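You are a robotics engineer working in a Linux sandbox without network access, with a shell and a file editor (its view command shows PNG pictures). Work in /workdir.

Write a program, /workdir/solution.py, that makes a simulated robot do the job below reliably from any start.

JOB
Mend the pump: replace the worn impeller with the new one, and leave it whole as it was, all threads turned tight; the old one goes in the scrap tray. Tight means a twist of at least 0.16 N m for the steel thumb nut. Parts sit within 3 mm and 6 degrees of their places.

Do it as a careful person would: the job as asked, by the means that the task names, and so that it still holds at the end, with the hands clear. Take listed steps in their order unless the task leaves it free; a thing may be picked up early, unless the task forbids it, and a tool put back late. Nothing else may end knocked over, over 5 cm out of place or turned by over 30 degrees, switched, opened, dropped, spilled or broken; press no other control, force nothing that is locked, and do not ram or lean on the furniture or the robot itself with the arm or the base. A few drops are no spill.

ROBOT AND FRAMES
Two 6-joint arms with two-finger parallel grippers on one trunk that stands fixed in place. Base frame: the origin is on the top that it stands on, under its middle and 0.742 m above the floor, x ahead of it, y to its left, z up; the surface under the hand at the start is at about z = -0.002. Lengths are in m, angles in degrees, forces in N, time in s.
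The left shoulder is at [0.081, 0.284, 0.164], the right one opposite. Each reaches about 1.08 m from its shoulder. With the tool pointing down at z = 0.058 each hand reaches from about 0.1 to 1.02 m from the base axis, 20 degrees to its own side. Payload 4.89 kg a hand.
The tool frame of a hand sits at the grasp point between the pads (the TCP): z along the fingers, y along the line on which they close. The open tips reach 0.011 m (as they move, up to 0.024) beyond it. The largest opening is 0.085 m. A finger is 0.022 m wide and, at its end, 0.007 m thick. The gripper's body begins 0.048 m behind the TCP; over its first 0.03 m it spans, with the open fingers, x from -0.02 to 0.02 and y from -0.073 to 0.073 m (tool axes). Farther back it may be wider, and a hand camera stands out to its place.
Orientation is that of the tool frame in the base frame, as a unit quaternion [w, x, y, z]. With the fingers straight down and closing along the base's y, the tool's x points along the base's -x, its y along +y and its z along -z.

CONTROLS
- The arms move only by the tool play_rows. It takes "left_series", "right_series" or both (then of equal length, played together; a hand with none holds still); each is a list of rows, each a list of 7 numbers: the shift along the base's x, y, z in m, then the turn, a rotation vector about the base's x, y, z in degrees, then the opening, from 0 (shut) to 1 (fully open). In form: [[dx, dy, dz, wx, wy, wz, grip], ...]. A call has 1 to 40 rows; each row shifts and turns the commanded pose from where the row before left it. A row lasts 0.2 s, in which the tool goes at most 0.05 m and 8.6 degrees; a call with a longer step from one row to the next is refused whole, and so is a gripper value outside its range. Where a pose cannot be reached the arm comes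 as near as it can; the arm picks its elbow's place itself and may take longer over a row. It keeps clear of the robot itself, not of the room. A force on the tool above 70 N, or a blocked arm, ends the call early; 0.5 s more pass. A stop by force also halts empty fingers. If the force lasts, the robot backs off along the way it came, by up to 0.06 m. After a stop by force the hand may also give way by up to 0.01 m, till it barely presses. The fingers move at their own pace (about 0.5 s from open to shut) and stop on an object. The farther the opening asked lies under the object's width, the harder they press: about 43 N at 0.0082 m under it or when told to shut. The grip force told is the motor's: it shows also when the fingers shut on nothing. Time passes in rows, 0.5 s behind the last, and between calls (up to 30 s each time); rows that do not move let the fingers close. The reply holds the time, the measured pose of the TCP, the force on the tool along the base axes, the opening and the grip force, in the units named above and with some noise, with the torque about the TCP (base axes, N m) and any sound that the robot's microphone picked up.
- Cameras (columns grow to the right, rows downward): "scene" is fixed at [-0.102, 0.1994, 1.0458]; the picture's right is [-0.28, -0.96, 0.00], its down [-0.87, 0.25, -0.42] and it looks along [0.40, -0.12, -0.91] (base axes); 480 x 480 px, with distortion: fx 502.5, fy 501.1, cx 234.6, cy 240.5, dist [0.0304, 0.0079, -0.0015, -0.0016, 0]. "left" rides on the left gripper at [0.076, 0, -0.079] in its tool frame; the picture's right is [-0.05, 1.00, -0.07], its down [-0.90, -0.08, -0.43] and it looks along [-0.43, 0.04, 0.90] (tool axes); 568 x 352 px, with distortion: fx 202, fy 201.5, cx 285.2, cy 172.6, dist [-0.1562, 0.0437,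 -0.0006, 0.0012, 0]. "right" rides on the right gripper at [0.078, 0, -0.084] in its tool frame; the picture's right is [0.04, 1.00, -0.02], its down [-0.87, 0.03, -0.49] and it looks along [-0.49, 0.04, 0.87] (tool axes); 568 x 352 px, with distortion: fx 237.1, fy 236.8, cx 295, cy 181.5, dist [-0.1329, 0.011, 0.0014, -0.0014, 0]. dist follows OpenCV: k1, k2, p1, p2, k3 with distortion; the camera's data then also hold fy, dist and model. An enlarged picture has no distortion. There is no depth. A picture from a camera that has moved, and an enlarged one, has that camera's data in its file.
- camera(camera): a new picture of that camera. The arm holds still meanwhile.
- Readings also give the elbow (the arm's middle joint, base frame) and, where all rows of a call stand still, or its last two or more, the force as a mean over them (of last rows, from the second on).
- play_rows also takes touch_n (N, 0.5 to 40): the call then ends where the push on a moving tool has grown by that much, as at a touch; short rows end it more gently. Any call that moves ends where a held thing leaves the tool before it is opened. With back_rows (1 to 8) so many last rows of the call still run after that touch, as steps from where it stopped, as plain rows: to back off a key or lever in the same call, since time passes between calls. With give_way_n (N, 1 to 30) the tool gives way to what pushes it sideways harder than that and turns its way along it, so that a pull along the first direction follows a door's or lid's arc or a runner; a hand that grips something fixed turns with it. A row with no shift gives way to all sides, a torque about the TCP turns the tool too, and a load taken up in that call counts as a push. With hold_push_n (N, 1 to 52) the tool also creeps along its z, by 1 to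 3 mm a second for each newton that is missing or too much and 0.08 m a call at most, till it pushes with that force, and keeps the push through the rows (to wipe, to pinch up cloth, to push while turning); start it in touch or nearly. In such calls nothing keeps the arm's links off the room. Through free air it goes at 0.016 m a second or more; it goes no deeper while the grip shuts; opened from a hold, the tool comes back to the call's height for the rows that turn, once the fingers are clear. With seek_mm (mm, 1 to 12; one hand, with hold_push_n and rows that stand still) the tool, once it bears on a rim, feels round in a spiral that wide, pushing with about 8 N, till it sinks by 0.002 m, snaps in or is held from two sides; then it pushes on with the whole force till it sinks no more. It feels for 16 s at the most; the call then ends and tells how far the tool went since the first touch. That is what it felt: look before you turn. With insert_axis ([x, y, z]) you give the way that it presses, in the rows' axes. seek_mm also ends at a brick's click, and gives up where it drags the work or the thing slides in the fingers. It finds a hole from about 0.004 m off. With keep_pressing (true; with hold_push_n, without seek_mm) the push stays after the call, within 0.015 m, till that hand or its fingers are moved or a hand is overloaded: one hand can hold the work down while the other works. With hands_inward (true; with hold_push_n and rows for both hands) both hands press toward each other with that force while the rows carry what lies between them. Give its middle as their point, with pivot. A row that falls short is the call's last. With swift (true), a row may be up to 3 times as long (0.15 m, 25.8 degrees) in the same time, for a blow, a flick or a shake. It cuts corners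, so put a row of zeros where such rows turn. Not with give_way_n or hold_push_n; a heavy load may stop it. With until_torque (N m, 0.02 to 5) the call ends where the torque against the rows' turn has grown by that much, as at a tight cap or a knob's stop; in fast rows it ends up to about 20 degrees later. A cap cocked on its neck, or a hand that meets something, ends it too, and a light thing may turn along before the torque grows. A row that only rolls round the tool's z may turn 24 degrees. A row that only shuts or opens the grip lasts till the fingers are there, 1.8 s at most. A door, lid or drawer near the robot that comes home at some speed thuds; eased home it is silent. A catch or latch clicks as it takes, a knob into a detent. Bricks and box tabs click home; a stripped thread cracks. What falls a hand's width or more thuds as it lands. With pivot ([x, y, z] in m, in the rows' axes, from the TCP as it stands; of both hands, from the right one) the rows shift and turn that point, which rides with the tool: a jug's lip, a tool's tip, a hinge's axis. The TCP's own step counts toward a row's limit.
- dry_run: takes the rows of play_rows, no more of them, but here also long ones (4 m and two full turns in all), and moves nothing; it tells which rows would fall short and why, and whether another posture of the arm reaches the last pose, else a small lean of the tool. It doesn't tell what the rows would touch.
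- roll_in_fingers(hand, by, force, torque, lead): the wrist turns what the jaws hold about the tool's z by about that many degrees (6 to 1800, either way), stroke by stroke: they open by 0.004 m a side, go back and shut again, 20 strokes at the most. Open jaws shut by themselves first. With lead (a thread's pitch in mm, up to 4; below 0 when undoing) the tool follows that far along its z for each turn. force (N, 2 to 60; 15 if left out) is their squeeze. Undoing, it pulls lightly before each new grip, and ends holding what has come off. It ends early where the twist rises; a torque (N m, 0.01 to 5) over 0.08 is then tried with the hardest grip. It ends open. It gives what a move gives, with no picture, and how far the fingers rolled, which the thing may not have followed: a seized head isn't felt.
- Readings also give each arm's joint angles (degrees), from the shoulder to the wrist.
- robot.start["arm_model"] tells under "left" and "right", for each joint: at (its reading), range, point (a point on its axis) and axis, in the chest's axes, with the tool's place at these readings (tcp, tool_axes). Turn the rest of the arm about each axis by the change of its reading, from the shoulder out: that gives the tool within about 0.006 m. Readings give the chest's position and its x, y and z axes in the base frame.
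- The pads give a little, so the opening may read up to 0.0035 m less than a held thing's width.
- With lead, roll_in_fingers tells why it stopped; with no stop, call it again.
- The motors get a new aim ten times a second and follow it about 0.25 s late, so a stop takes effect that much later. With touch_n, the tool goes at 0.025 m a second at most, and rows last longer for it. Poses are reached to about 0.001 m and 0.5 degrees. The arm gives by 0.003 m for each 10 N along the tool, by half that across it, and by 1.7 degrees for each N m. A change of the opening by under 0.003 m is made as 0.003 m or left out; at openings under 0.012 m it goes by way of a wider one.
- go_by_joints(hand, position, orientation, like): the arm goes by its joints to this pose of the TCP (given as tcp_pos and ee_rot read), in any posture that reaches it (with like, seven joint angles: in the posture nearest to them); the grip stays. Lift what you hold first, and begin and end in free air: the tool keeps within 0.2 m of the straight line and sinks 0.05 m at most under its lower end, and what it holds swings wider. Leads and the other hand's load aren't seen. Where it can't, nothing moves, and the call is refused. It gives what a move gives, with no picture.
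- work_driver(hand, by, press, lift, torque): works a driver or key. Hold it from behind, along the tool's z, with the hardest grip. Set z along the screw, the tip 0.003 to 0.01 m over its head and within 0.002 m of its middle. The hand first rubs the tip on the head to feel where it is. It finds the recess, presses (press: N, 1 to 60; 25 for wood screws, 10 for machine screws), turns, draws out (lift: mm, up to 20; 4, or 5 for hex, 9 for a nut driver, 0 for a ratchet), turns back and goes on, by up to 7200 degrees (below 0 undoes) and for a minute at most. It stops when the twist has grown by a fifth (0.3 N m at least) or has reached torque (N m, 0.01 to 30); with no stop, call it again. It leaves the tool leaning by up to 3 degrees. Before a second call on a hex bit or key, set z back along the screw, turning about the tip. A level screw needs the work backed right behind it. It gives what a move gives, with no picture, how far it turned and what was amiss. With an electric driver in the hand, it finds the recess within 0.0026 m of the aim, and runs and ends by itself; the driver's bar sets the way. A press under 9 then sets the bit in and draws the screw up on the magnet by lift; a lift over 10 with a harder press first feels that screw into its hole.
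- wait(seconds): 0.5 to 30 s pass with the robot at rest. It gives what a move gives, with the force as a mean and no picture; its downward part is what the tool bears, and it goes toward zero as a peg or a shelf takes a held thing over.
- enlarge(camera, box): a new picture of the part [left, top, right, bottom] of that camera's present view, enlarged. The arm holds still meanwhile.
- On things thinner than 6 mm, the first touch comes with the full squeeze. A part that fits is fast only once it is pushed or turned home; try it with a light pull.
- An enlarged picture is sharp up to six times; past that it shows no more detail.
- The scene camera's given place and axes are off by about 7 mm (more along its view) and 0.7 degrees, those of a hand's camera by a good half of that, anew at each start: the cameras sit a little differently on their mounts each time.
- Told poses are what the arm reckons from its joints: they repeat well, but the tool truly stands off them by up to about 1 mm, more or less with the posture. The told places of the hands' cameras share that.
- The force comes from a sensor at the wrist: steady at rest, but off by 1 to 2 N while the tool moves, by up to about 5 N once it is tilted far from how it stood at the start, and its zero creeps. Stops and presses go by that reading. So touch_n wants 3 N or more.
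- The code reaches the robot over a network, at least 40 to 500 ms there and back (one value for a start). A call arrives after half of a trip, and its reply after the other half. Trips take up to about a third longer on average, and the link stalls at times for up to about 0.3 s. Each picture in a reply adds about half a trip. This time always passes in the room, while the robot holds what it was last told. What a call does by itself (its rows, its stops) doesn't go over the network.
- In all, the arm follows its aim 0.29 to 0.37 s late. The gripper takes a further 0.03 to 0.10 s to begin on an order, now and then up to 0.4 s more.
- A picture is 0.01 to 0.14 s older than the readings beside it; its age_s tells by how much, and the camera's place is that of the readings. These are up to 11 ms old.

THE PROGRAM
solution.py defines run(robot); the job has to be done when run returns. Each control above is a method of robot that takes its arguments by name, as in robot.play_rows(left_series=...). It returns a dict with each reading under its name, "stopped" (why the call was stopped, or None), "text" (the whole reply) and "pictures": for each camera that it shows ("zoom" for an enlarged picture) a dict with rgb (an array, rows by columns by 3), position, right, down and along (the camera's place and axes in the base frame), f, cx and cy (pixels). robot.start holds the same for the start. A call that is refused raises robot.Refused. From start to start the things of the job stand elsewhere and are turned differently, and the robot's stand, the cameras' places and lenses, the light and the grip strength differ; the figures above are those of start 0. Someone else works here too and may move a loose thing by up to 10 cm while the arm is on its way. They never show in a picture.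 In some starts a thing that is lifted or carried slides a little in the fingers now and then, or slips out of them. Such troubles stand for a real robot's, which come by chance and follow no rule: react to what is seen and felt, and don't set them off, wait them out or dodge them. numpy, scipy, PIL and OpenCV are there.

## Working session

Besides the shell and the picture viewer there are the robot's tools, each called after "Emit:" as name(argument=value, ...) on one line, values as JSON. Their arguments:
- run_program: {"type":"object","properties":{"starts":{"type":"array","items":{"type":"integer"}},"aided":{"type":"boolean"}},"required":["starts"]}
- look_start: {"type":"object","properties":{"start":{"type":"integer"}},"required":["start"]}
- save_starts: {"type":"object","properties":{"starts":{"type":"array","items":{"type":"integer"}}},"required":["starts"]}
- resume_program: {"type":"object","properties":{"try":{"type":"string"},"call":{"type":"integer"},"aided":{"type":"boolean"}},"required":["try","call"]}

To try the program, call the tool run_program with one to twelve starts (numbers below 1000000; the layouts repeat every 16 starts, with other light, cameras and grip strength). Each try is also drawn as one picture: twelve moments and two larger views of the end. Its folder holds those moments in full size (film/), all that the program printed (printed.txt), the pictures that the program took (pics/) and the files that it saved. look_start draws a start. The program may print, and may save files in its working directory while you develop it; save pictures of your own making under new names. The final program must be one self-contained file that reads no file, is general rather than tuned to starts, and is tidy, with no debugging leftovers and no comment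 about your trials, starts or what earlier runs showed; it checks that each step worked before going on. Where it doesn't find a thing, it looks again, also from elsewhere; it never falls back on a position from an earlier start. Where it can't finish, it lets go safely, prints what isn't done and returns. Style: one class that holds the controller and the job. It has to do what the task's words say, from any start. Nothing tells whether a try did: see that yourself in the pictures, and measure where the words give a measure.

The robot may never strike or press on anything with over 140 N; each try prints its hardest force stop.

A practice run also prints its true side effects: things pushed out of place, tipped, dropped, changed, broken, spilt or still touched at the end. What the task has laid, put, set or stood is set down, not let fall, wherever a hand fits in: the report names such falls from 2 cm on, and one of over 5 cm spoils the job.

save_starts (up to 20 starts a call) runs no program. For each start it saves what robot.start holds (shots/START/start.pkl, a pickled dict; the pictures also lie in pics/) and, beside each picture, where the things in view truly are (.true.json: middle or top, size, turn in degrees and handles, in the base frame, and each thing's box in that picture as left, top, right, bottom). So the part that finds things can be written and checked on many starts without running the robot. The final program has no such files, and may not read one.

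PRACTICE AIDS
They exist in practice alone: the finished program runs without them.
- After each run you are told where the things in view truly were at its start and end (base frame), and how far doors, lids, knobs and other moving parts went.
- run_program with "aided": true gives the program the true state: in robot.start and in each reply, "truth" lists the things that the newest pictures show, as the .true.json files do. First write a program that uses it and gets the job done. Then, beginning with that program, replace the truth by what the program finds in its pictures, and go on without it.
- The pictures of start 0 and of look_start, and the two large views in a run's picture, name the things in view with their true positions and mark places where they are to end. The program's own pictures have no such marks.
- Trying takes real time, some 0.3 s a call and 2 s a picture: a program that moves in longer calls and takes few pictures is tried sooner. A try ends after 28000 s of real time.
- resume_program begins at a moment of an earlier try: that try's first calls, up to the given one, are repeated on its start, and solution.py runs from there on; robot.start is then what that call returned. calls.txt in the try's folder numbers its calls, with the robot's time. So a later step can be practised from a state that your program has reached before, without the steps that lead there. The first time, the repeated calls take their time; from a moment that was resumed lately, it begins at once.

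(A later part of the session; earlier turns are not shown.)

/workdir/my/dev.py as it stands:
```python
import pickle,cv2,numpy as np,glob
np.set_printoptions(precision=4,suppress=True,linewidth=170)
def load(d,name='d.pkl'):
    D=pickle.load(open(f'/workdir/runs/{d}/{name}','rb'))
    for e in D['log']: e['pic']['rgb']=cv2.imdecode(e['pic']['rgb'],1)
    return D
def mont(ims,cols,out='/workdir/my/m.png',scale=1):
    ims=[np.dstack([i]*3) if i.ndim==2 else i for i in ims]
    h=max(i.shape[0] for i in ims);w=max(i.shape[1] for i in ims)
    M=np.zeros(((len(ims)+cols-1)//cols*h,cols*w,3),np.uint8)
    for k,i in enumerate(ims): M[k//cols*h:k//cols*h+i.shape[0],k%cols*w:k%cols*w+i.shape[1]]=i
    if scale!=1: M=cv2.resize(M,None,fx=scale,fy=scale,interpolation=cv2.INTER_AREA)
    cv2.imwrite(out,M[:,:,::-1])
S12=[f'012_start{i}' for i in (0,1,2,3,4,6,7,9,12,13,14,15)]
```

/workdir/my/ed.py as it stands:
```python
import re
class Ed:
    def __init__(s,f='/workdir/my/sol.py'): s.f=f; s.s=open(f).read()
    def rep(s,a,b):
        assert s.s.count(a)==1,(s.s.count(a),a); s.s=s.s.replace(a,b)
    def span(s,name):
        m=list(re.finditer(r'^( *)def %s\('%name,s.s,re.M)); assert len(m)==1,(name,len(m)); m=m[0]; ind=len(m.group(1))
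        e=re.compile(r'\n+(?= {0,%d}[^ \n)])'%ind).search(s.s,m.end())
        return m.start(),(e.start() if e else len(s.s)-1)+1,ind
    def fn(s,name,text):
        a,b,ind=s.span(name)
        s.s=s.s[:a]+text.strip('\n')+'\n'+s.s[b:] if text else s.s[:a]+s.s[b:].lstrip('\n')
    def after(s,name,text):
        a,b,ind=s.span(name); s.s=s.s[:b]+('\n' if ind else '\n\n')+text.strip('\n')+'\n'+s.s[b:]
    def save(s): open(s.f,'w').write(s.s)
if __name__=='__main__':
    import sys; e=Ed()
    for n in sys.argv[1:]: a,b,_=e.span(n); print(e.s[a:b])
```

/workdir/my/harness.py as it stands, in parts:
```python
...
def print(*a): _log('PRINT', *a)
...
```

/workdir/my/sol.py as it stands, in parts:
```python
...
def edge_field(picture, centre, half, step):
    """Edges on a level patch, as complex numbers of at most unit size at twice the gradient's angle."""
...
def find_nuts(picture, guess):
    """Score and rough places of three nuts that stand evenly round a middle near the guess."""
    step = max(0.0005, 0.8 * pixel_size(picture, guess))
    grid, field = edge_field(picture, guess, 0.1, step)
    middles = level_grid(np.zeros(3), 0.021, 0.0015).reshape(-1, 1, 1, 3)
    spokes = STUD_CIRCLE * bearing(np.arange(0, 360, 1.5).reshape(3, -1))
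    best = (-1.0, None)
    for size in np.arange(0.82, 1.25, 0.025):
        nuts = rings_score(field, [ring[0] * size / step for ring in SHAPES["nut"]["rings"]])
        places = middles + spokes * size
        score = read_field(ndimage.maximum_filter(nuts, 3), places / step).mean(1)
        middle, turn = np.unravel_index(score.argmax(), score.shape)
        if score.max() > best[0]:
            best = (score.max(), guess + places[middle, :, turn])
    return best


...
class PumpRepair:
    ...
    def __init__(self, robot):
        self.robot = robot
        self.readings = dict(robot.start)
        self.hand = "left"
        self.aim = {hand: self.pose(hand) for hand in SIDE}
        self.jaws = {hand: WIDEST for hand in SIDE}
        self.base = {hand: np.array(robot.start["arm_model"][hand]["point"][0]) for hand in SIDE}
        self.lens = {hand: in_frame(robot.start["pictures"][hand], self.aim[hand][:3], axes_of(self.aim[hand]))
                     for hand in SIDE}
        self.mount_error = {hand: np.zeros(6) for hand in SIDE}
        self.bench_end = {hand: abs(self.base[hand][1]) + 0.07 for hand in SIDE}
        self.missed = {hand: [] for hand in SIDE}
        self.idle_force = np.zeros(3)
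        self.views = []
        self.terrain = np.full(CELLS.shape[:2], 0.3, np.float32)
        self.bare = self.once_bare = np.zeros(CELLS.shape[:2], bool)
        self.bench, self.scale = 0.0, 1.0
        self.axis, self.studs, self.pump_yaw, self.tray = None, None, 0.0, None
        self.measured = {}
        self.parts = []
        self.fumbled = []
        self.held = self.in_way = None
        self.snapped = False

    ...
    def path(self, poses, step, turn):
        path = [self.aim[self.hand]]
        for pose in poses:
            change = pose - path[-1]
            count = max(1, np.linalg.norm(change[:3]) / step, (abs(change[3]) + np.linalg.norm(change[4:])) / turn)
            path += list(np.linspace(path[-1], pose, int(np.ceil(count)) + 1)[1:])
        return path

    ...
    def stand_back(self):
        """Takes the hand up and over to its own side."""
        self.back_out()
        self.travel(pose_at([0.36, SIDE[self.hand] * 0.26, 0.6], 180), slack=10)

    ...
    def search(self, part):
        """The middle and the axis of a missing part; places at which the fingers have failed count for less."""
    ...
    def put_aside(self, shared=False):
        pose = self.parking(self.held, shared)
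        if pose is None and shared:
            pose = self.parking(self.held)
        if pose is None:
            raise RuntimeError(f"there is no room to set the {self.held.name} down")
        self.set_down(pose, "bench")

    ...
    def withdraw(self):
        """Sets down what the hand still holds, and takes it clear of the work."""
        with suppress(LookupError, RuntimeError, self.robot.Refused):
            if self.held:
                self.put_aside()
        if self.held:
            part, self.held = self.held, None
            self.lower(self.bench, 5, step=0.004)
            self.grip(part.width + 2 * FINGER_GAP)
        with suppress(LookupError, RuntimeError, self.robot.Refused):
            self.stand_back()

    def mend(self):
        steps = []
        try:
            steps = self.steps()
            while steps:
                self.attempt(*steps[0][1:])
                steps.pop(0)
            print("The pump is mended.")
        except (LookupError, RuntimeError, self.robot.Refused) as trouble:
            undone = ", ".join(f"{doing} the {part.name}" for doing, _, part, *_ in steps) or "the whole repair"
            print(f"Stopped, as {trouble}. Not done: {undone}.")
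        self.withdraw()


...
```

Emit:
run_program(starts=[112,113,114,115,116,117,118,119,120,121,122,123])

```text
start 112: the program ran to its end; ended at 1517 s after 608 calls; force stops 0; side effects: none; picture: runs/040_start112/film.png
truly, at the start (base frame, m): new impeller middle [0.278, 0.082, 0.005], turned -20.0 degrees; pump housing middle [0.188, 0.055, 0.1], turned -93.0 degrees; steel thumb nut middle [0.24, 0.053, 0.115], turned 50.0 degrees; steel thumb nut middle [0.163, 0.102, 0.114], turned -93.0 degrees; steel thumb nut middle [0.159, 0.011, 0.115], turned -76.0 degrees; worn impeller middle [0.187, 0.055, 0.077], turned -93.0 degrees; scrap top [0.105, -0.167, 0.002], turned -174.0 degrees; leaflet middle [0.48, 0.113, 0.122], turned -86.0 degrees
truly, at the end (base frame, m): new impeller middle [0.187, 0.055, 0.077], turned -33.0 degrees; pump housing middle [0.187, 0.055, 0.1], turned -93.0 degrees; shaft cap middle [0.187, 0.055, 0.092], turned 177.0 degrees; steel thumb nut middle [0.24, 0.053, 0.114], turned -77.0 degrees; steel thumb nut middle [0.163, 0.102, 0.114], turned -97.0 degrees; steel thumb nut middle [0.159, 0.011, 0.114], turned -99.0 degrees; worn impeller middle [0.105, -0.168, 0.009], turned -55.0 degrees; scrap top [0.105, -0.167, 0.002], turned -174.0 degrees
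263 719.5 new impeller cannot be gripped squarely
606 1512.4 The pump is mended.

start 113: the program ran to its end; ended at 1772 s after 598 calls; force stops 0; side effects: none; picture: runs/040_start113/film.png
truly, at the start (base frame, m): new impeller middle [0.348, 0.12, 0.004], turned 42.0 degrees; pump housing middle [0.189, 0.136, 0.1], turned -93.0 degrees; steel thumb nut middle [0.242, 0.132, 0.114], turned -93.0 degrees; steel thumb nut middle [0.164, 0.184, 0.114], turned -93.0 degrees; steel thumb nut middle [0.159, 0.091, 0.114], turned -93.0 degrees; worn impeller middle [0.188, 0.136, 0.077], turned -93.0 degrees; scrap top [0.055, -0.148, 0.001], turned -54.0 degrees; leaflet middle [0.525, 0.164, 0.139], turned -96.0 degrees
truly, at the end (base frame, m): new impeller middle [0.188, 0.136, 0.077], turned 27.0 degrees; pump housing middle [0.189, 0.135, 0.1], turned -93.0 degrees; shaft cap middle [0.188, 0.136, 0.092], turned -64.0 degrees; steel thumb nut middle [0.242, 0.132, 0.114], turned -54.0 degrees; steel thumb nut middle [0.164, 0.184, 0.114], turned -89.0 degrees; steel thumb nut middle [0.159, 0.091, 0.114], turned -106.0 degrees; worn impeller middle [0.057, -0.149, 0.008], turned -115.0 degrees; scrap top [0.055, -0.148, 0.001], turned -54.0 degrees
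596 1765.8 The pump is mended.

start 114: the program ran to its end; ended at 1656 s after 650 calls; force stops 0; side effects: none; picture: runs/040_start114/film.png
truly, at the start (base frame, m): new impeller middle [0.306, -0.07, 0.007], turned 92.0 degrees; pump housing middle [0.202, 0.042, 0.1], turned -94.0 degrees; steel thumb nut middle [0.253, 0.038, 0.115], turned 126.0 degrees; steel thumb nut middle [0.179, 0.089, 0.114], turned -94.0 degrees; steel thumb nut middle [0.172, -0.001, 0.114], turned 114.0 degrees; worn impeller middle [0.202, 0.042, 0.078], turned -94.0 degrees; scrap top [0.138, -0.171, 0.004], turned -97.0 degrees; leaflet middle [0.498, -0.001, 0.141], turned -92.0 degrees
truly, at the end (base frame, m): new impeller middle [0.202, 0.042, 0.078], turned 86.0 degrees; pump housing middle [0.202, 0.041, 0.1], turned -95.0 degrees; steel thumb nut middle [0.253, 0.038, 0.114], turned -95.0 degrees; steel thumb nut middle [0.179, 0.089, 0.114], turned -99.0 degrees; steel thumb nut middle [0.172, -0.001, 0.114], turned -140.0 degrees; worn impeller middle [0.139, -0.173, 0.011], turned -65.0 degrees; scrap top [0.138, -0.171, 0.004], turned -97.0 degrees
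545 1386.7 fingers did not close on third thumb nut
648 1651.4 The pump is mended.

start 115: the program ran to its end; ended at 2230 s after 840 calls; force stops 0; side effects: none; picture: runs/040_start115/film.png
truly, at the start (base frame, m): new impeller middle [0.022, 0.128, 0.001], turned -16.0 degrees; pump housing middle [0.176, 0.151, 0.099], turned -87.0 degrees; steel thumb nut middle [0.23, 0.154, 0.114], turned 35.0 degrees; steel thumb nut middle [0.145, 0.197, 0.114], turned 16.0 degrees; steel thumb nut middle [0.151, 0.102, 0.114], turned -87.0 degrees; scrap top [0.169, -0.069, -0.003], turned 19.0 degrees; leaflet middle [0.496, 0.168, 0.132], turned -91.0 degrees; scrap tray middle [0.169, -0.069, 0.008], turned 19.0 degrees
truly, at the end (base frame, m): pump housing middle [0.176, 0.151, 0.099], turned -87.0 degrees; steel thumb nut middle [0.23, 0.154, 0.114], turned -16.0 degrees; steel thumb nut middle [0.145, 0.197, 0.114], turned 160.0 degrees; steel thumb nut middle [0.151, 0.102, 0.114], turned -109.0 degrees; worn impeller middle [0.171, -0.068, 0.005], turned -40.0 degrees; scrap top [0.169, -0.069, -0.003], turned 19.0 degrees
159 411.8 second thumb nut's stud is out of reach
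391 1029.8 new impeller cannot be gripped squarely
408 1061.9 fingers did not close on new impeller
727 1760.6 second thumb nut's stud is out of reach
838 2223.3 The pump is mended.

start 116: the program ran to its end; ended at 2016 s after 919 calls; force stops 0; side effects: none; picture: runs/040_start116/film.png
truly, at the start (base frame, m): new impeller middle [0.219, -0.209, 0.004], turned -141.0 degrees; pump housing middle [0.174, -0.08, 0.112], turned -94.0 degrees; steel thumb nut middle [0.233, -0.084, 0.13], turned -92.0 degrees; steel thumb nut middle [0.147, -0.025, 0.129], turned -179.0 degrees; steel thumb nut middle [0.14, -0.129, 0.128], turned -94.0 degrees; leaflet middle [0.433, -0.144, 0.121], turned -92.0 degrees
truly, at the end (base frame, m): new impeller middle [0.173, -0.08, 0.086], turned -153.0 degrees; pump housing middle [0.174, -0.08, 0.112], turned -94.0 degrees; steel thumb nut middle [0.233, -0.084, 0.128], turned 63.0 degrees; steel thumb nut middle [0.147, -0.025, 0.128], turned -158.0 degrees; steel thumb nut middle [0.14, -0.129, 0.128], turned -29.0 degrees; worn impeller middle [0.016, -0.212, 0.008], turned -65.0 degrees
309 903.4 fingers did not close on new impeller
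568 1058.5 new impeller cannot be gripped squarely
917 2011.6 The pump is mended.

start 117: the program ran to its end; ended at 1512 s after 579 calls; force stops 0; side effects: none; picture: runs/040_start117/film.png
truly, at the start (base frame, m): new impeller middle [0.268, 0.122, 0.002], turned -141.0 degrees; pump housing middle [0.176, 0.015, 0.101], turned -97.0 degrees; shaft cap middle [0.176, 0.015, 0.092], turned -97.0 degrees; steel thumb nut middle [0.231, 0.008, 0.116], turned -97.0 degrees; steel thumb nut middle [0.154, 0.066, 0.116], turned 86.0 degrees; steel thumb nut middle [0.143, -0.03, 0.116], turned 177.0 degrees; worn impeller middle [0.176, 0.015, 0.077], turned -97.0 degrees; scrap top [0.181, -0.163, -0.002], turned -67.0 degrees; leaflet middle [0.454, -0.1, 0.119], turned -97.0 degrees
truly, at the end (base frame, m): new impeller middle [0.176, 0.015, 0.077], turned -96.0 degrees; pump housing middle [0.175, 0.014, 0.101], turned -97.0 degrees; shaft cap middle [0.176, 0.015, 0.092], turned -126.0 degrees; steel thumb nut middle [0.231, 0.008, 0.116], turned -146.0 degrees; steel thumb nut middle [0.154, 0.066, 0.116], turned -37.0 degrees; steel thumb nut middle [0.143, -0.03, 0.116], turned 59.0 degrees; worn impeller middle [0.183, -0.165, 0.006], turned -125.0 degrees; scrap top [0.181, -0.163, -0.002], turned -67.0 degrees
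577 1507.0 The pump is mended.

start 118: the program ran to its end; ended at 1800 s after 619 calls; force stops 0; side effects: none; picture: runs/040_start118/film.png
truly, at the start (base frame, m): new impeller middle [0.129, 0.04, 0.004], turned -167.0 degrees; pump housing middle [0.201, 0.099, 0.097], turned -95.0 degrees; steel thumb nut middle [0.253, 0.094, 0.112], turned 179.0 degrees; steel thumb nut middle [0.179, 0.147, 0.111], turned -95.0 degrees; steel thumb nut middle [0.171, 0.056, 0.112], turned 108.0 degrees; scrap top [0.105, -0.118, 0.0], turned -1.0 degrees; leaflet middle [0.53, 0.129, 0.137], turned -105.0 degrees
truly, at the end (base frame, m): pump housing middle [0.201, 0.099, 0.097], turned -95.0 degrees; steel thumb nut middle [0.253, 0.094, 0.111], turned -106.0 degrees; steel thumb nut middle [0.179, 0.147, 0.111], turned -174.0 degrees; steel thumb nut middle [0.171, 0.056, 0.111], turned -117.0 degrees; worn impeller middle [0.106, -0.114, 0.008], turned -60.0 degrees; scrap top [0.105, -0.118, 0.0], turned -1.0 degrees
272 884.8 new impeller cannot be gripped squarely
617 1794.2 The pump is mended.

start 119: the program ran to its end; ended at 1861 s after 718 calls; force stops 0; side effects: none; picture: runs/040_start119/film.png
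truly, at the start (base frame, m): new impeller middle [0.243, -0.177, 0.004], turned -14.0 degrees; pump housing middle [0.158, -0.114, 0.109], turned -88.0 degrees; steel thumb nut middle [0.216, -0.111, 0.126], turned 170.0 degrees; steel thumb nut middle [0.127, -0.065, 0.124], turned -88.0 degrees; steel thumb nut middle [0.131, -0.166, 0.126], turned 170.0 degrees; worn impeller middle [0.158, -0.114, 0.083], turned -88.0 degrees; scrap top [0.281, -0.406, 0.0], turned 23.0 degrees; leaflet middle [0.412, -0.034, 0.121], turned -76.0 degrees; scrap tray middle [0.281, -0.406, 0.011], turned 23.0 degrees
truly, at the end (base frame, m): new impeller middle [0.158, -0.114, 0.083], turned -87.0 degrees; pump housing middle [0.158, -0.114, 0.109], turned -87.0 degrees; steel thumb nut middle [0.216, -0.111, 0.124], turned -33.0 degrees; steel thumb nut middle [0.127, -0.065, 0.124], turned 10.0 degrees; steel thumb nut middle [0.131, -0.166, 0.124], turned -24.0 degrees; worn impeller middle [0.311, -0.393, 0.008], turned -125.0 degrees; scrap top [0.281, -0.406, 0.0], turned 23.0 degrees
435 1009.9 housing has slid in fingers
716 1856.0 The pump is mended.

start 120: the program ran to its end; ended at 1887 s after 619 calls; force stops 0; side effects: none; picture: runs/040_start120/film.png
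truly, at the start (base frame, m): new impeller middle [0.308, 0.072, 0.008], turned -43.0 degrees; pump housing middle [0.186, 0.051, 0.108], turned -90.0 degrees; steel thumb nut middle [0.242, 0.051, 0.123], turned -90.0 degrees; steel thumb nut middle [0.158, 0.1, 0.123], turned -90.0 degrees; steel thumb nut middle [0.157, 0.003, 0.123], turned -90.0 degrees; scrap top [0.141, -0.153, 0.004], turned 177.0 degrees; leaflet middle [0.502, 0.03, 0.129], turned -101.0 degrees
truly, at the end (base frame, m): new impeller middle [0.185, 0.051, 0.084], turned -151.0 degrees; pump housing middle [0.185, 0.052, 0.108], turned -91.0 degrees; steel thumb nut middle [0.242, 0.051, 0.123], turned -89.0 degrees; steel thumb nut middle [0.158, 0.1, 0.123], turned -150.0 degrees; steel thumb nut middle [0.157, 0.003, 0.123], turned -102.0 degrees; worn impeller middle [0.141, -0.153, 0.012], turned -65.0 degrees; scrap top [0.141, -0.153, 0.004], turned 177.0 degrees
274 932.3 new impeller has slid in fingers
617 1881.1 The pump is mended.

start 121: the program ran to its end; ended at 1755 s after 605 calls; force stops 0; side effects: none; picture: runs/040_start121/film.png
truly, at the start (base frame, m): new impeller middle [0.193, 0.15, 0.001], turned -62.0 degrees; pump housing middle [0.182, 0.03, 0.105], turned -87.0 degrees; steel thumb nut middle [0.239, 0.034, 0.122], turned -140.0 degrees; steel thumb nut middle [0.149, 0.079, 0.121], turned -86.0 degrees; steel thumb nut middle [0.155, -0.022, 0.121], turned 69.0 degrees; scrap top [0.228, -0.176, -0.004], turned -125.0 degrees; leaflet middle [0.473, -0.03, 0.132], turned -86.0 degrees
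truly, at the end (base frame, m): pump housing middle [0.182, 0.03, 0.105], turned -86.0 degrees; steel thumb nut middle [0.239, 0.034, 0.12], turned -6.0 degrees; steel thumb nut middle [0.149, 0.079, 0.12], turned 23.0 degrees; steel thumb nut middle [0.155, -0.022, 0.12], turned -152.0 degrees; worn impeller middle [0.231, -0.177, 0.005], turned -94.0 degrees; scrap top [0.228, -0.176, -0.004], turned -125.0 degrees
267 840.9 new impeller cannot be gripped squarely
603 1750.7 The pump is mended.

start 122: the program ran to its end; ended at 1842 s after 581 calls; force stops 0; side effects: none; picture: runs/040_start122/film.png
truly, at the start (base frame, m): new impeller middle [0.247, -0.066, -0.001], turned -55.0 degrees; pump housing middle [0.188, 0.122, 0.093], turned -89.0 degrees; steel thumb nut middle [0.24, 0.122, 0.107], turned -45.0 degrees; steel thumb nut middle [0.161, 0.167, 0.107], turned -102.0 degrees; steel thumb nut middle [0.162, 0.076, 0.108], turned 4.0 degrees; scrap top [0.084, -0.166, -0.005], turned -110.0 degrees; leaflet middle [0.502, 0.235, 0.125], turned -98.0 degrees
truly, at the end (base frame, m): new impeller middle [0.188, 0.121, 0.07], turned -89.0 degrees; pump housing middle [0.188, 0.121, 0.093], turned -89.0 degrees; steel thumb nut middle [0.24, 0.122, 0.106], turned 167.0 degrees; steel thumb nut middle [0.161, 0.167, 0.106], turned -46.0 degrees; steel thumb nut middle [0.162, 0.076, 0.106], turned -126.0 degrees; worn impeller middle [0.087, -0.168, 0.003], turned -79.0 degrees; scrap top [0.084, -0.166, -0.005], turned -110.0 degrees
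579 1835.2 The pump is mended.

start 123: the program ran to its end; ended at 1550 s after 603 calls; force stops 0; side effects: none; picture: runs/040_start123/film.png
truly, at the start (base frame, m): new impeller middle [0.281, -0.077, 0.003], turned 47.0 degrees; pump housing middle [0.166, 0.029, 0.1], turned -85.0 degrees; steel thumb nut middle [0.22, 0.034, 0.115], turned -85.0 degrees; steel thumb nut middle [0.135, 0.074, 0.115], turned 54.0 degrees; steel thumb nut middle [0.143, -0.02, 0.115], turned -85.0 degrees; worn impeller middle [0.166, 0.029, 0.077], turned -85.0 degrees; scrap top [0.031, -0.231, -0.001], turned -97.0 degrees; leaflet middle [0.486, -0.018, 0.13], turned -96.0 degrees
truly, at the end (base frame, m): new impeller middle [0.166, 0.029, 0.077], turned 35.0 degrees; pump housing middle [0.166, 0.029, 0.1], turned -85.0 degrees; steel thumb nut middle [0.22, 0.034, 0.115], turned 59.0 degrees; steel thumb nut middle [0.135, 0.074, 0.115], turned 6.0 degrees; steel thumb nut middle [0.143, -0.02, 0.115], turned 0.0 degrees; worn impeller middle [0.033, -0.237, 0.007], turned -66.0 degrees; scrap top [0.031, -0.231, -0.001], turned -97.0 degrees
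601 1545.0 The pump is mended.
```

```bash
cd /workdir; for r in runs/040_*; do echo "$(basename $r) torque:$(grep -c 'torque asked' $r/log.txt) heard:$(grep HEARD $r/log.txt | sed 's/.*HEARD//' | sort | uniq -c | tr -s ' \n' ' ' | cut -c1-150) maxF:$(grep -o 'F \[[^]]*\]' $r/log.txt | tr -d 'F[],' | awk '{m=sqrt($1*$1+$2*$2+$3*$3); if(m>M)M=m} END{printf "%.0f",M}') $(tail -1 $r/log.txt | awk '{printf "cpu %.0f wall %.0f",$4,$6}')"; done; grep -h 'torque asked' runs/040_start112/log.txt | sed 's/.*\[.fingers/fingers/'; ./hl 040_start112 240 265 190 | head -20
```

```text
040_start112 torque:3 heard: 1 'pop' 1 'snap'  maxF:56 cpu 27 wall 1347
040_start113 torque:3 heard: 1 'pop' 1 'snap'  maxF:54 cpu 26 wall 1535
040_start114 torque:3 heard: 1 'pop' 1 'snap'  maxF:56 cpu 45 wall 1488
040_start115 torque:3 heard: 1 'pop' 1 'snap'  maxF:54 cpu 55 wall 1826
040_start116 torque:3 heard: 1 'pop' 1 'snap'  maxF:56 cpu 61 wall 1748
040_start117 torque:3 heard: 1 'pop' 1 'snap'  maxF:57 cpu 26 wall 1349
040_start118 torque:3 heard: 1 'pop' 1 'snap'  maxF:57 cpu 28 wall 1534
040_start119 torque:3 heard: 1 'pop' 1 'snap'  maxF:57 cpu 54 wall 1661
040_start120 torque:3 heard: 1 'pop' 1 'snap'  maxF:56 cpu 28 wall 1616
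040_start121 torque:3 heard: 1 'pop' 1 'snap'  maxF:51 cpu 28 wall 1536
040_start122 torque:3 heard: 1 'pop' 1 'snap'  maxF:56 cpu 26 wall 1516
040_start123 torque:3 heard: 1 'pop' 1 'snap'  maxF:55 cpu 29 wall 1401
fingers rolled: 651.0', 'strokes: 6', 'stopped: the twist at the wrist rose to the torque asked for']
fingers rolled: 660.0', 'strokes: 5', 'stopped: the twist at the wrist rose to the torque asked for']
fingers rolled: 661.0', 'strokes: 6', 'stopped: the twist at the wrist rose to the torque asked for']
241 < scrap <worn impeller tray [0.104 -0.168 0.016] y35.0>
241 > fit_impeller <new impeller bench [0.277 0.081 0.011] y39.5>
248 < sight True <new impeller bench [0.278 0.081 0.012 ] y39.0>
248 > pick_up <new impeller bench [0.278 0.081 0.012 ] y39.0>, None
252 . play 11 {'touch_n': 5} [0.277 0.081 0.024 189.061 ] F [-0.5, 0.3, 0.5] Tz 0.01 o 0.052 g 0.0 
257 < pick_up False <new impeller hand [0.278 0.081 0.012 ] y39.0>
258 > set_down [0.269 0.27 0.026 180. 0. 0. ], bench
260 . play 8 {'touch_n': 5} [0.270 0.270 0.038 180.114] F [-0.4, -0.1, 0.1] Tz 0.02 o 0.042 g 38.0 
261 . play 26 {'touch_n': 4} [0.270 0.270 0.023 180.114] F [-0.2, 0.5, 0.9] Tz 0.03 o 0.042 g 37.7 ['stopped in row 20: touch']
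263 PRINT new impeller cannot be gripped squarely
263 > fit_impeller <new impeller bench [0.270 0.270 0.012] y30.1>
```

View /workdir/runs/040_start119/film.png

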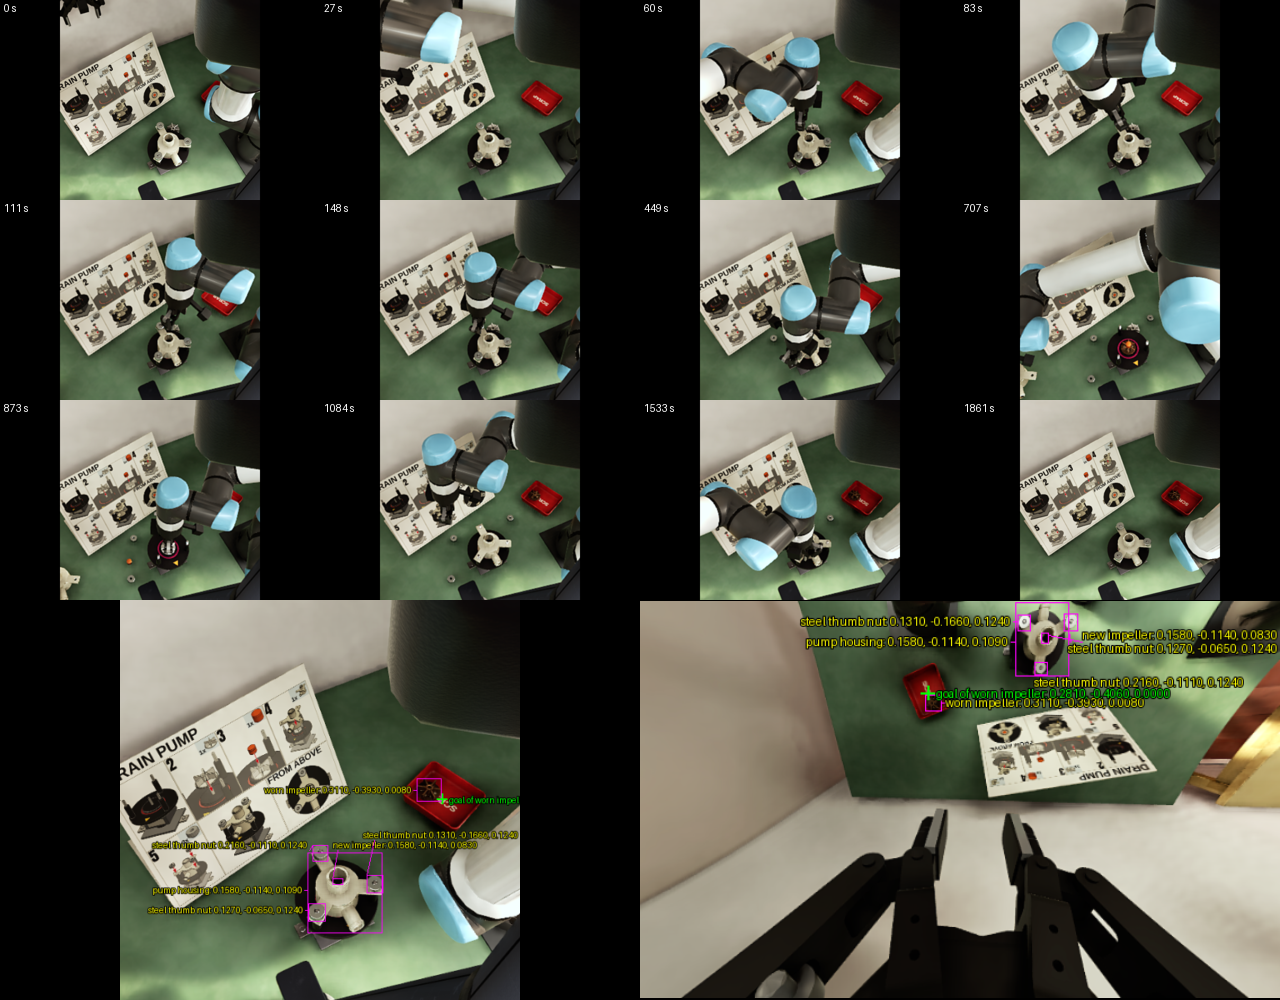

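```bash
cd /workdir; python3 - <<'E'
import sys,glob; sys.path.insert(0,'/workdir/my')
from dev import *
ims=[]
for s in (113,116,119,122):
    fs=sorted(glob.glob(f'/workdir/runs/040_start{s}/film/*'))
    print(len(fs),fs[-3:],cv2.imread(fs[0]).shape)
    ims.append(cv2.imread(fs[11])[:,:,::-1])
mont(ims,2,scale=1.2)
E
```

```text
12 ['/workdir/runs/040_start113/film/09_1079s.png', '/workdir/runs/040_start113/film/10_1589s.png', '/workdir/runs/040_start113/film/11_1772s.png'] (400, 640, 3)
12 ['/workdir/runs/040_start116/film/09_1262s.png', '/workdir/runs/040_start116/film/10_1769s.png', '/workdir/runs/040_start116/film/11_2016s.png'] (400, 640, 3)
12 ['/workdir/runs/040_start119/film/09_1084s.png', '/workdir/runs/040_start119/film/10_1533s.png', '/workdir/runs/040_start119/film/11_1861s.png'] (400, 640, 3)
12 ['/workdir/runs/040_start122/film/09_1365s.png', '/workdir/runs/040_start122/film/10_1658s.png', '/workdir/runs/040_start122/film/11_1842s.png'] (400, 640, 3)
```

View /workdir/my/m.png

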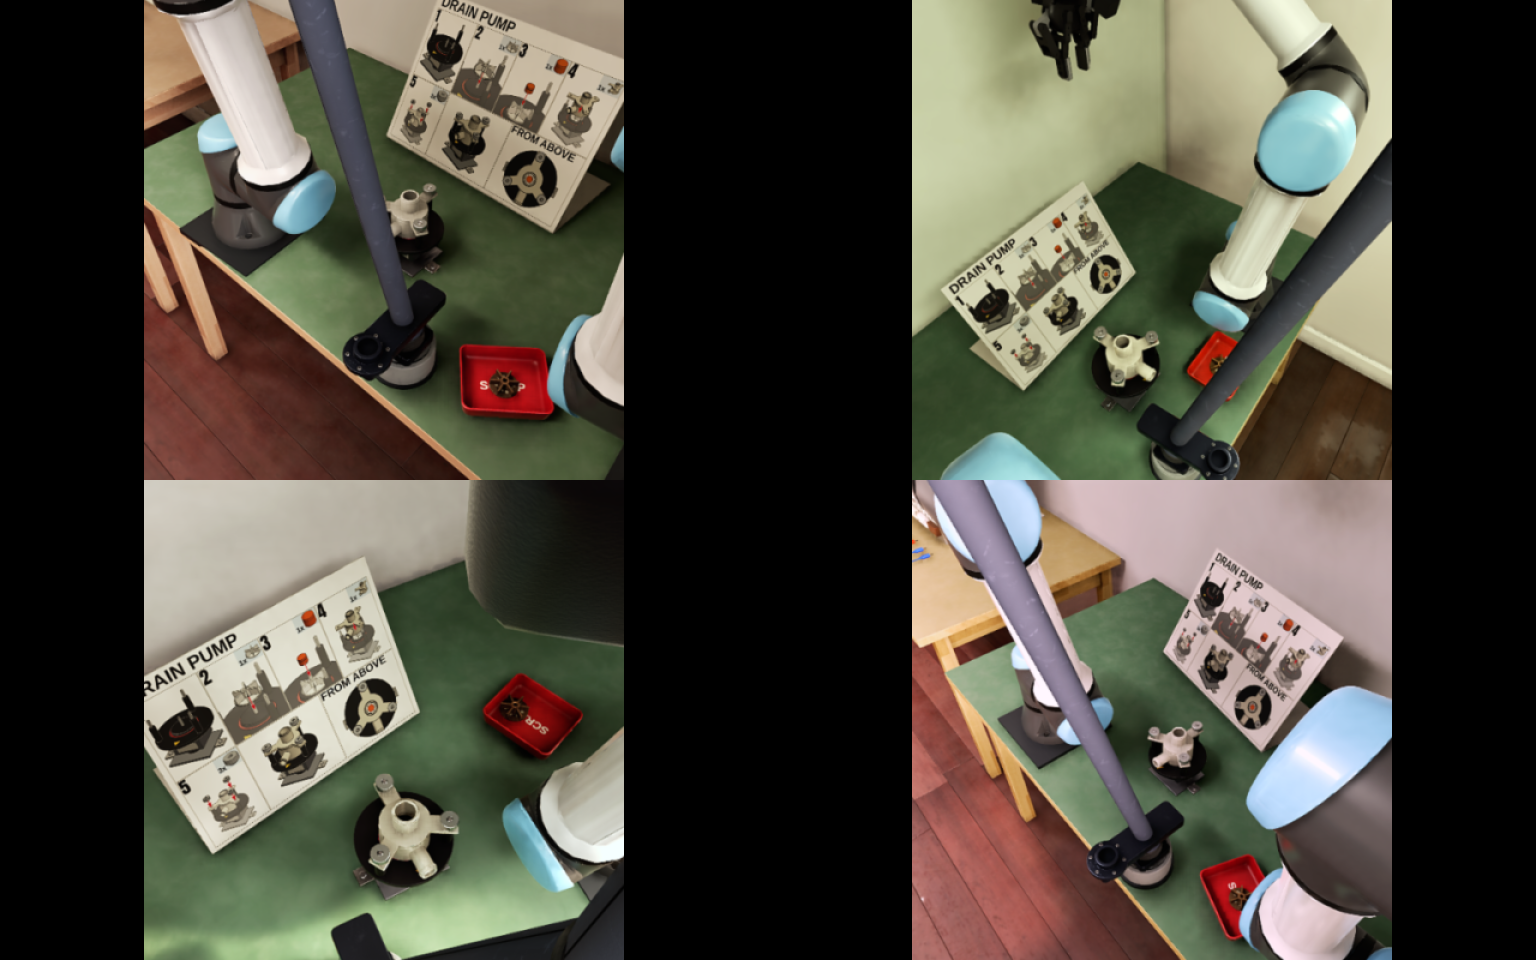

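```bash
cd /workdir; cp my/sol.py my/sol_v11.py; python3 - <<'E'
import ast,re,collections
src=open('my/sol.py').read(); t=ast.parse(src)
loads=collections.Counter(n.id for n in ast.walk(t) if isinstance(n,ast.Name) and isinstance(n.ctx,ast.Load))
attrs=collections.Counter(n.attr for n in ast.walk(t) if isinstance(n,ast.Attribute) and isinstance(n.ctx,ast.Load))
for n in t.body:
    if isinstance(n,ast.FunctionDef) and not loads[n.name]: print('unused fn',n.name)
    if isinstance(n,ast.Assign):
        for x in n.targets:
            if not loads[x.id]: print('unused const',x.id)
    if isinstance(n,(ast.Import,ast.ImportFrom)):
        for a in n.names:
            if not loads[a.asname or a.name]: print('unused import',a.name)
    if isinstance(n,ast.ClassDef):
        for m in n.body:
            if isinstance(m,ast.FunctionDef) and not attrs[m.name]: print('unused method',m.name)
for n in ast.walk(t):
    if isinstance(n,ast.Attribute) and isinstance(n.ctx,ast.Store) and not attrs[n.attr]: print('unused attr',n.attr,n.lineno)
    if isinstance(n,ast.FunctionDef):
        L={x.id for x in ast.walk(n) if isinstance(x,ast.Name) and isinstance(x.ctx,ast.Load)}
        for x in ast.walk(n):
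            if isinstance(x,ast.Name) and isinstance(x.ctx,ast.Store) and x.id not in L and x.id!='_': print('unused local',n.name,x.id)
        for a in n.args.args:
            if a.arg not in L and a.arg!='self': print('unused arg',n.name,a.arg)
print([l for l in src.split('\n') if re.search(r'open\(|print\(|truth|start \d|trial|TODO',l)])
E
```

```text
unused method __init__
unused fn run
unused local find_nuts grid
['            print("The pump is mended.")', '            print(f"Stopped, as {trouble}. Not done: {undone}.")']
```

```bash
cd /workdir/my; cat > /tmp/x.py <<'E'
from ed import *
e=Ed()
e.rep("    grid, field = edge_field(picture, guess, 0.1, step)","    _, field = edge_field(picture, guess, 0.1, step)")
e.rep('''        self.robot = robot
''','''        self.robot = robot
        self.troubles = (LookupError, RuntimeError, ValueError, robot.Refused)
''')
e.rep('''        with suppress(LookupError, RuntimeError, self.robot.Refused):
            if self.held:
                self.put_aside()''','''        with suppress(*self.troubles):
            if self.held:
                self.put_aside()''')
e.rep('''        with suppress(LookupError, RuntimeError, self.robot.Refused):
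            self.stand_back()''','''        with suppress(*self.troubles):
            self.stand_back()''')
e.rep("        except (LookupError, RuntimeError, self.robot.Refused) as trouble:","        except self.troubles as trouble:")
e.save()
E
PYTHONPATH=. python3 /tmp/x.py; cd ..; cp my/sol.py solution.py; python3 -c "import solution"; tail -40 solution.py; wc -l solution.py
```

```text
        housing = self.attempt(self.measure_pump)
        nuts = [self.add_part(f"{name} thumb nut", "nut", stud=stud)
                for stud, name in enumerate(("first", "second", "third"))]
        cap = self.add_part("shaft cap", "cap")
        worn = self.add_part("worn impeller", "impeller", worn=True)
        new = self.add_part("new impeller", "impeller", "unseen")
        return [("finding", self.find, new),
                *(("taking off", self.remove, part) for part in (*nuts, housing, cap)),
                ("scrapping", self.scrap, worn), ("fitting", self.fit_impeller, new),
                ("fitting", self.fit_cap, cap, new), ("fitting", self.fit_housing, housing),
                *(("tightening", self.fit_nut, nut) for nut in nuts)]

    def withdraw(self):
        """Sets down what the hand still holds, and takes it clear of the work."""
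        with suppress(*self.troubles):
            if self.held:
                self.put_aside()
        if self.held:
            part, self.held = self.held, None
            self.lower(self.bench, 5, step=0.004)
            self.grip(part.width + 2 * FINGER_GAP)
        with suppress(*self.troubles):
            self.stand_back()

    def mend(self):
        steps = []
        try:
            steps = self.steps()
            while steps:
                self.attempt(*steps[0][1:])
                steps.pop(0)
            print("The pump is mended.")
        except self.troubles as trouble:
            undone = ", ".join(f"{doing} the {part.name}" for doing, _, part, *_ in steps) or "the whole repair"
            print(f"Stopped, as {trouble}. Not done: {undone}.")
        self.withdraw()


def run(robot):
    PumpRepair(robot).mend()
1675 solution.py
```

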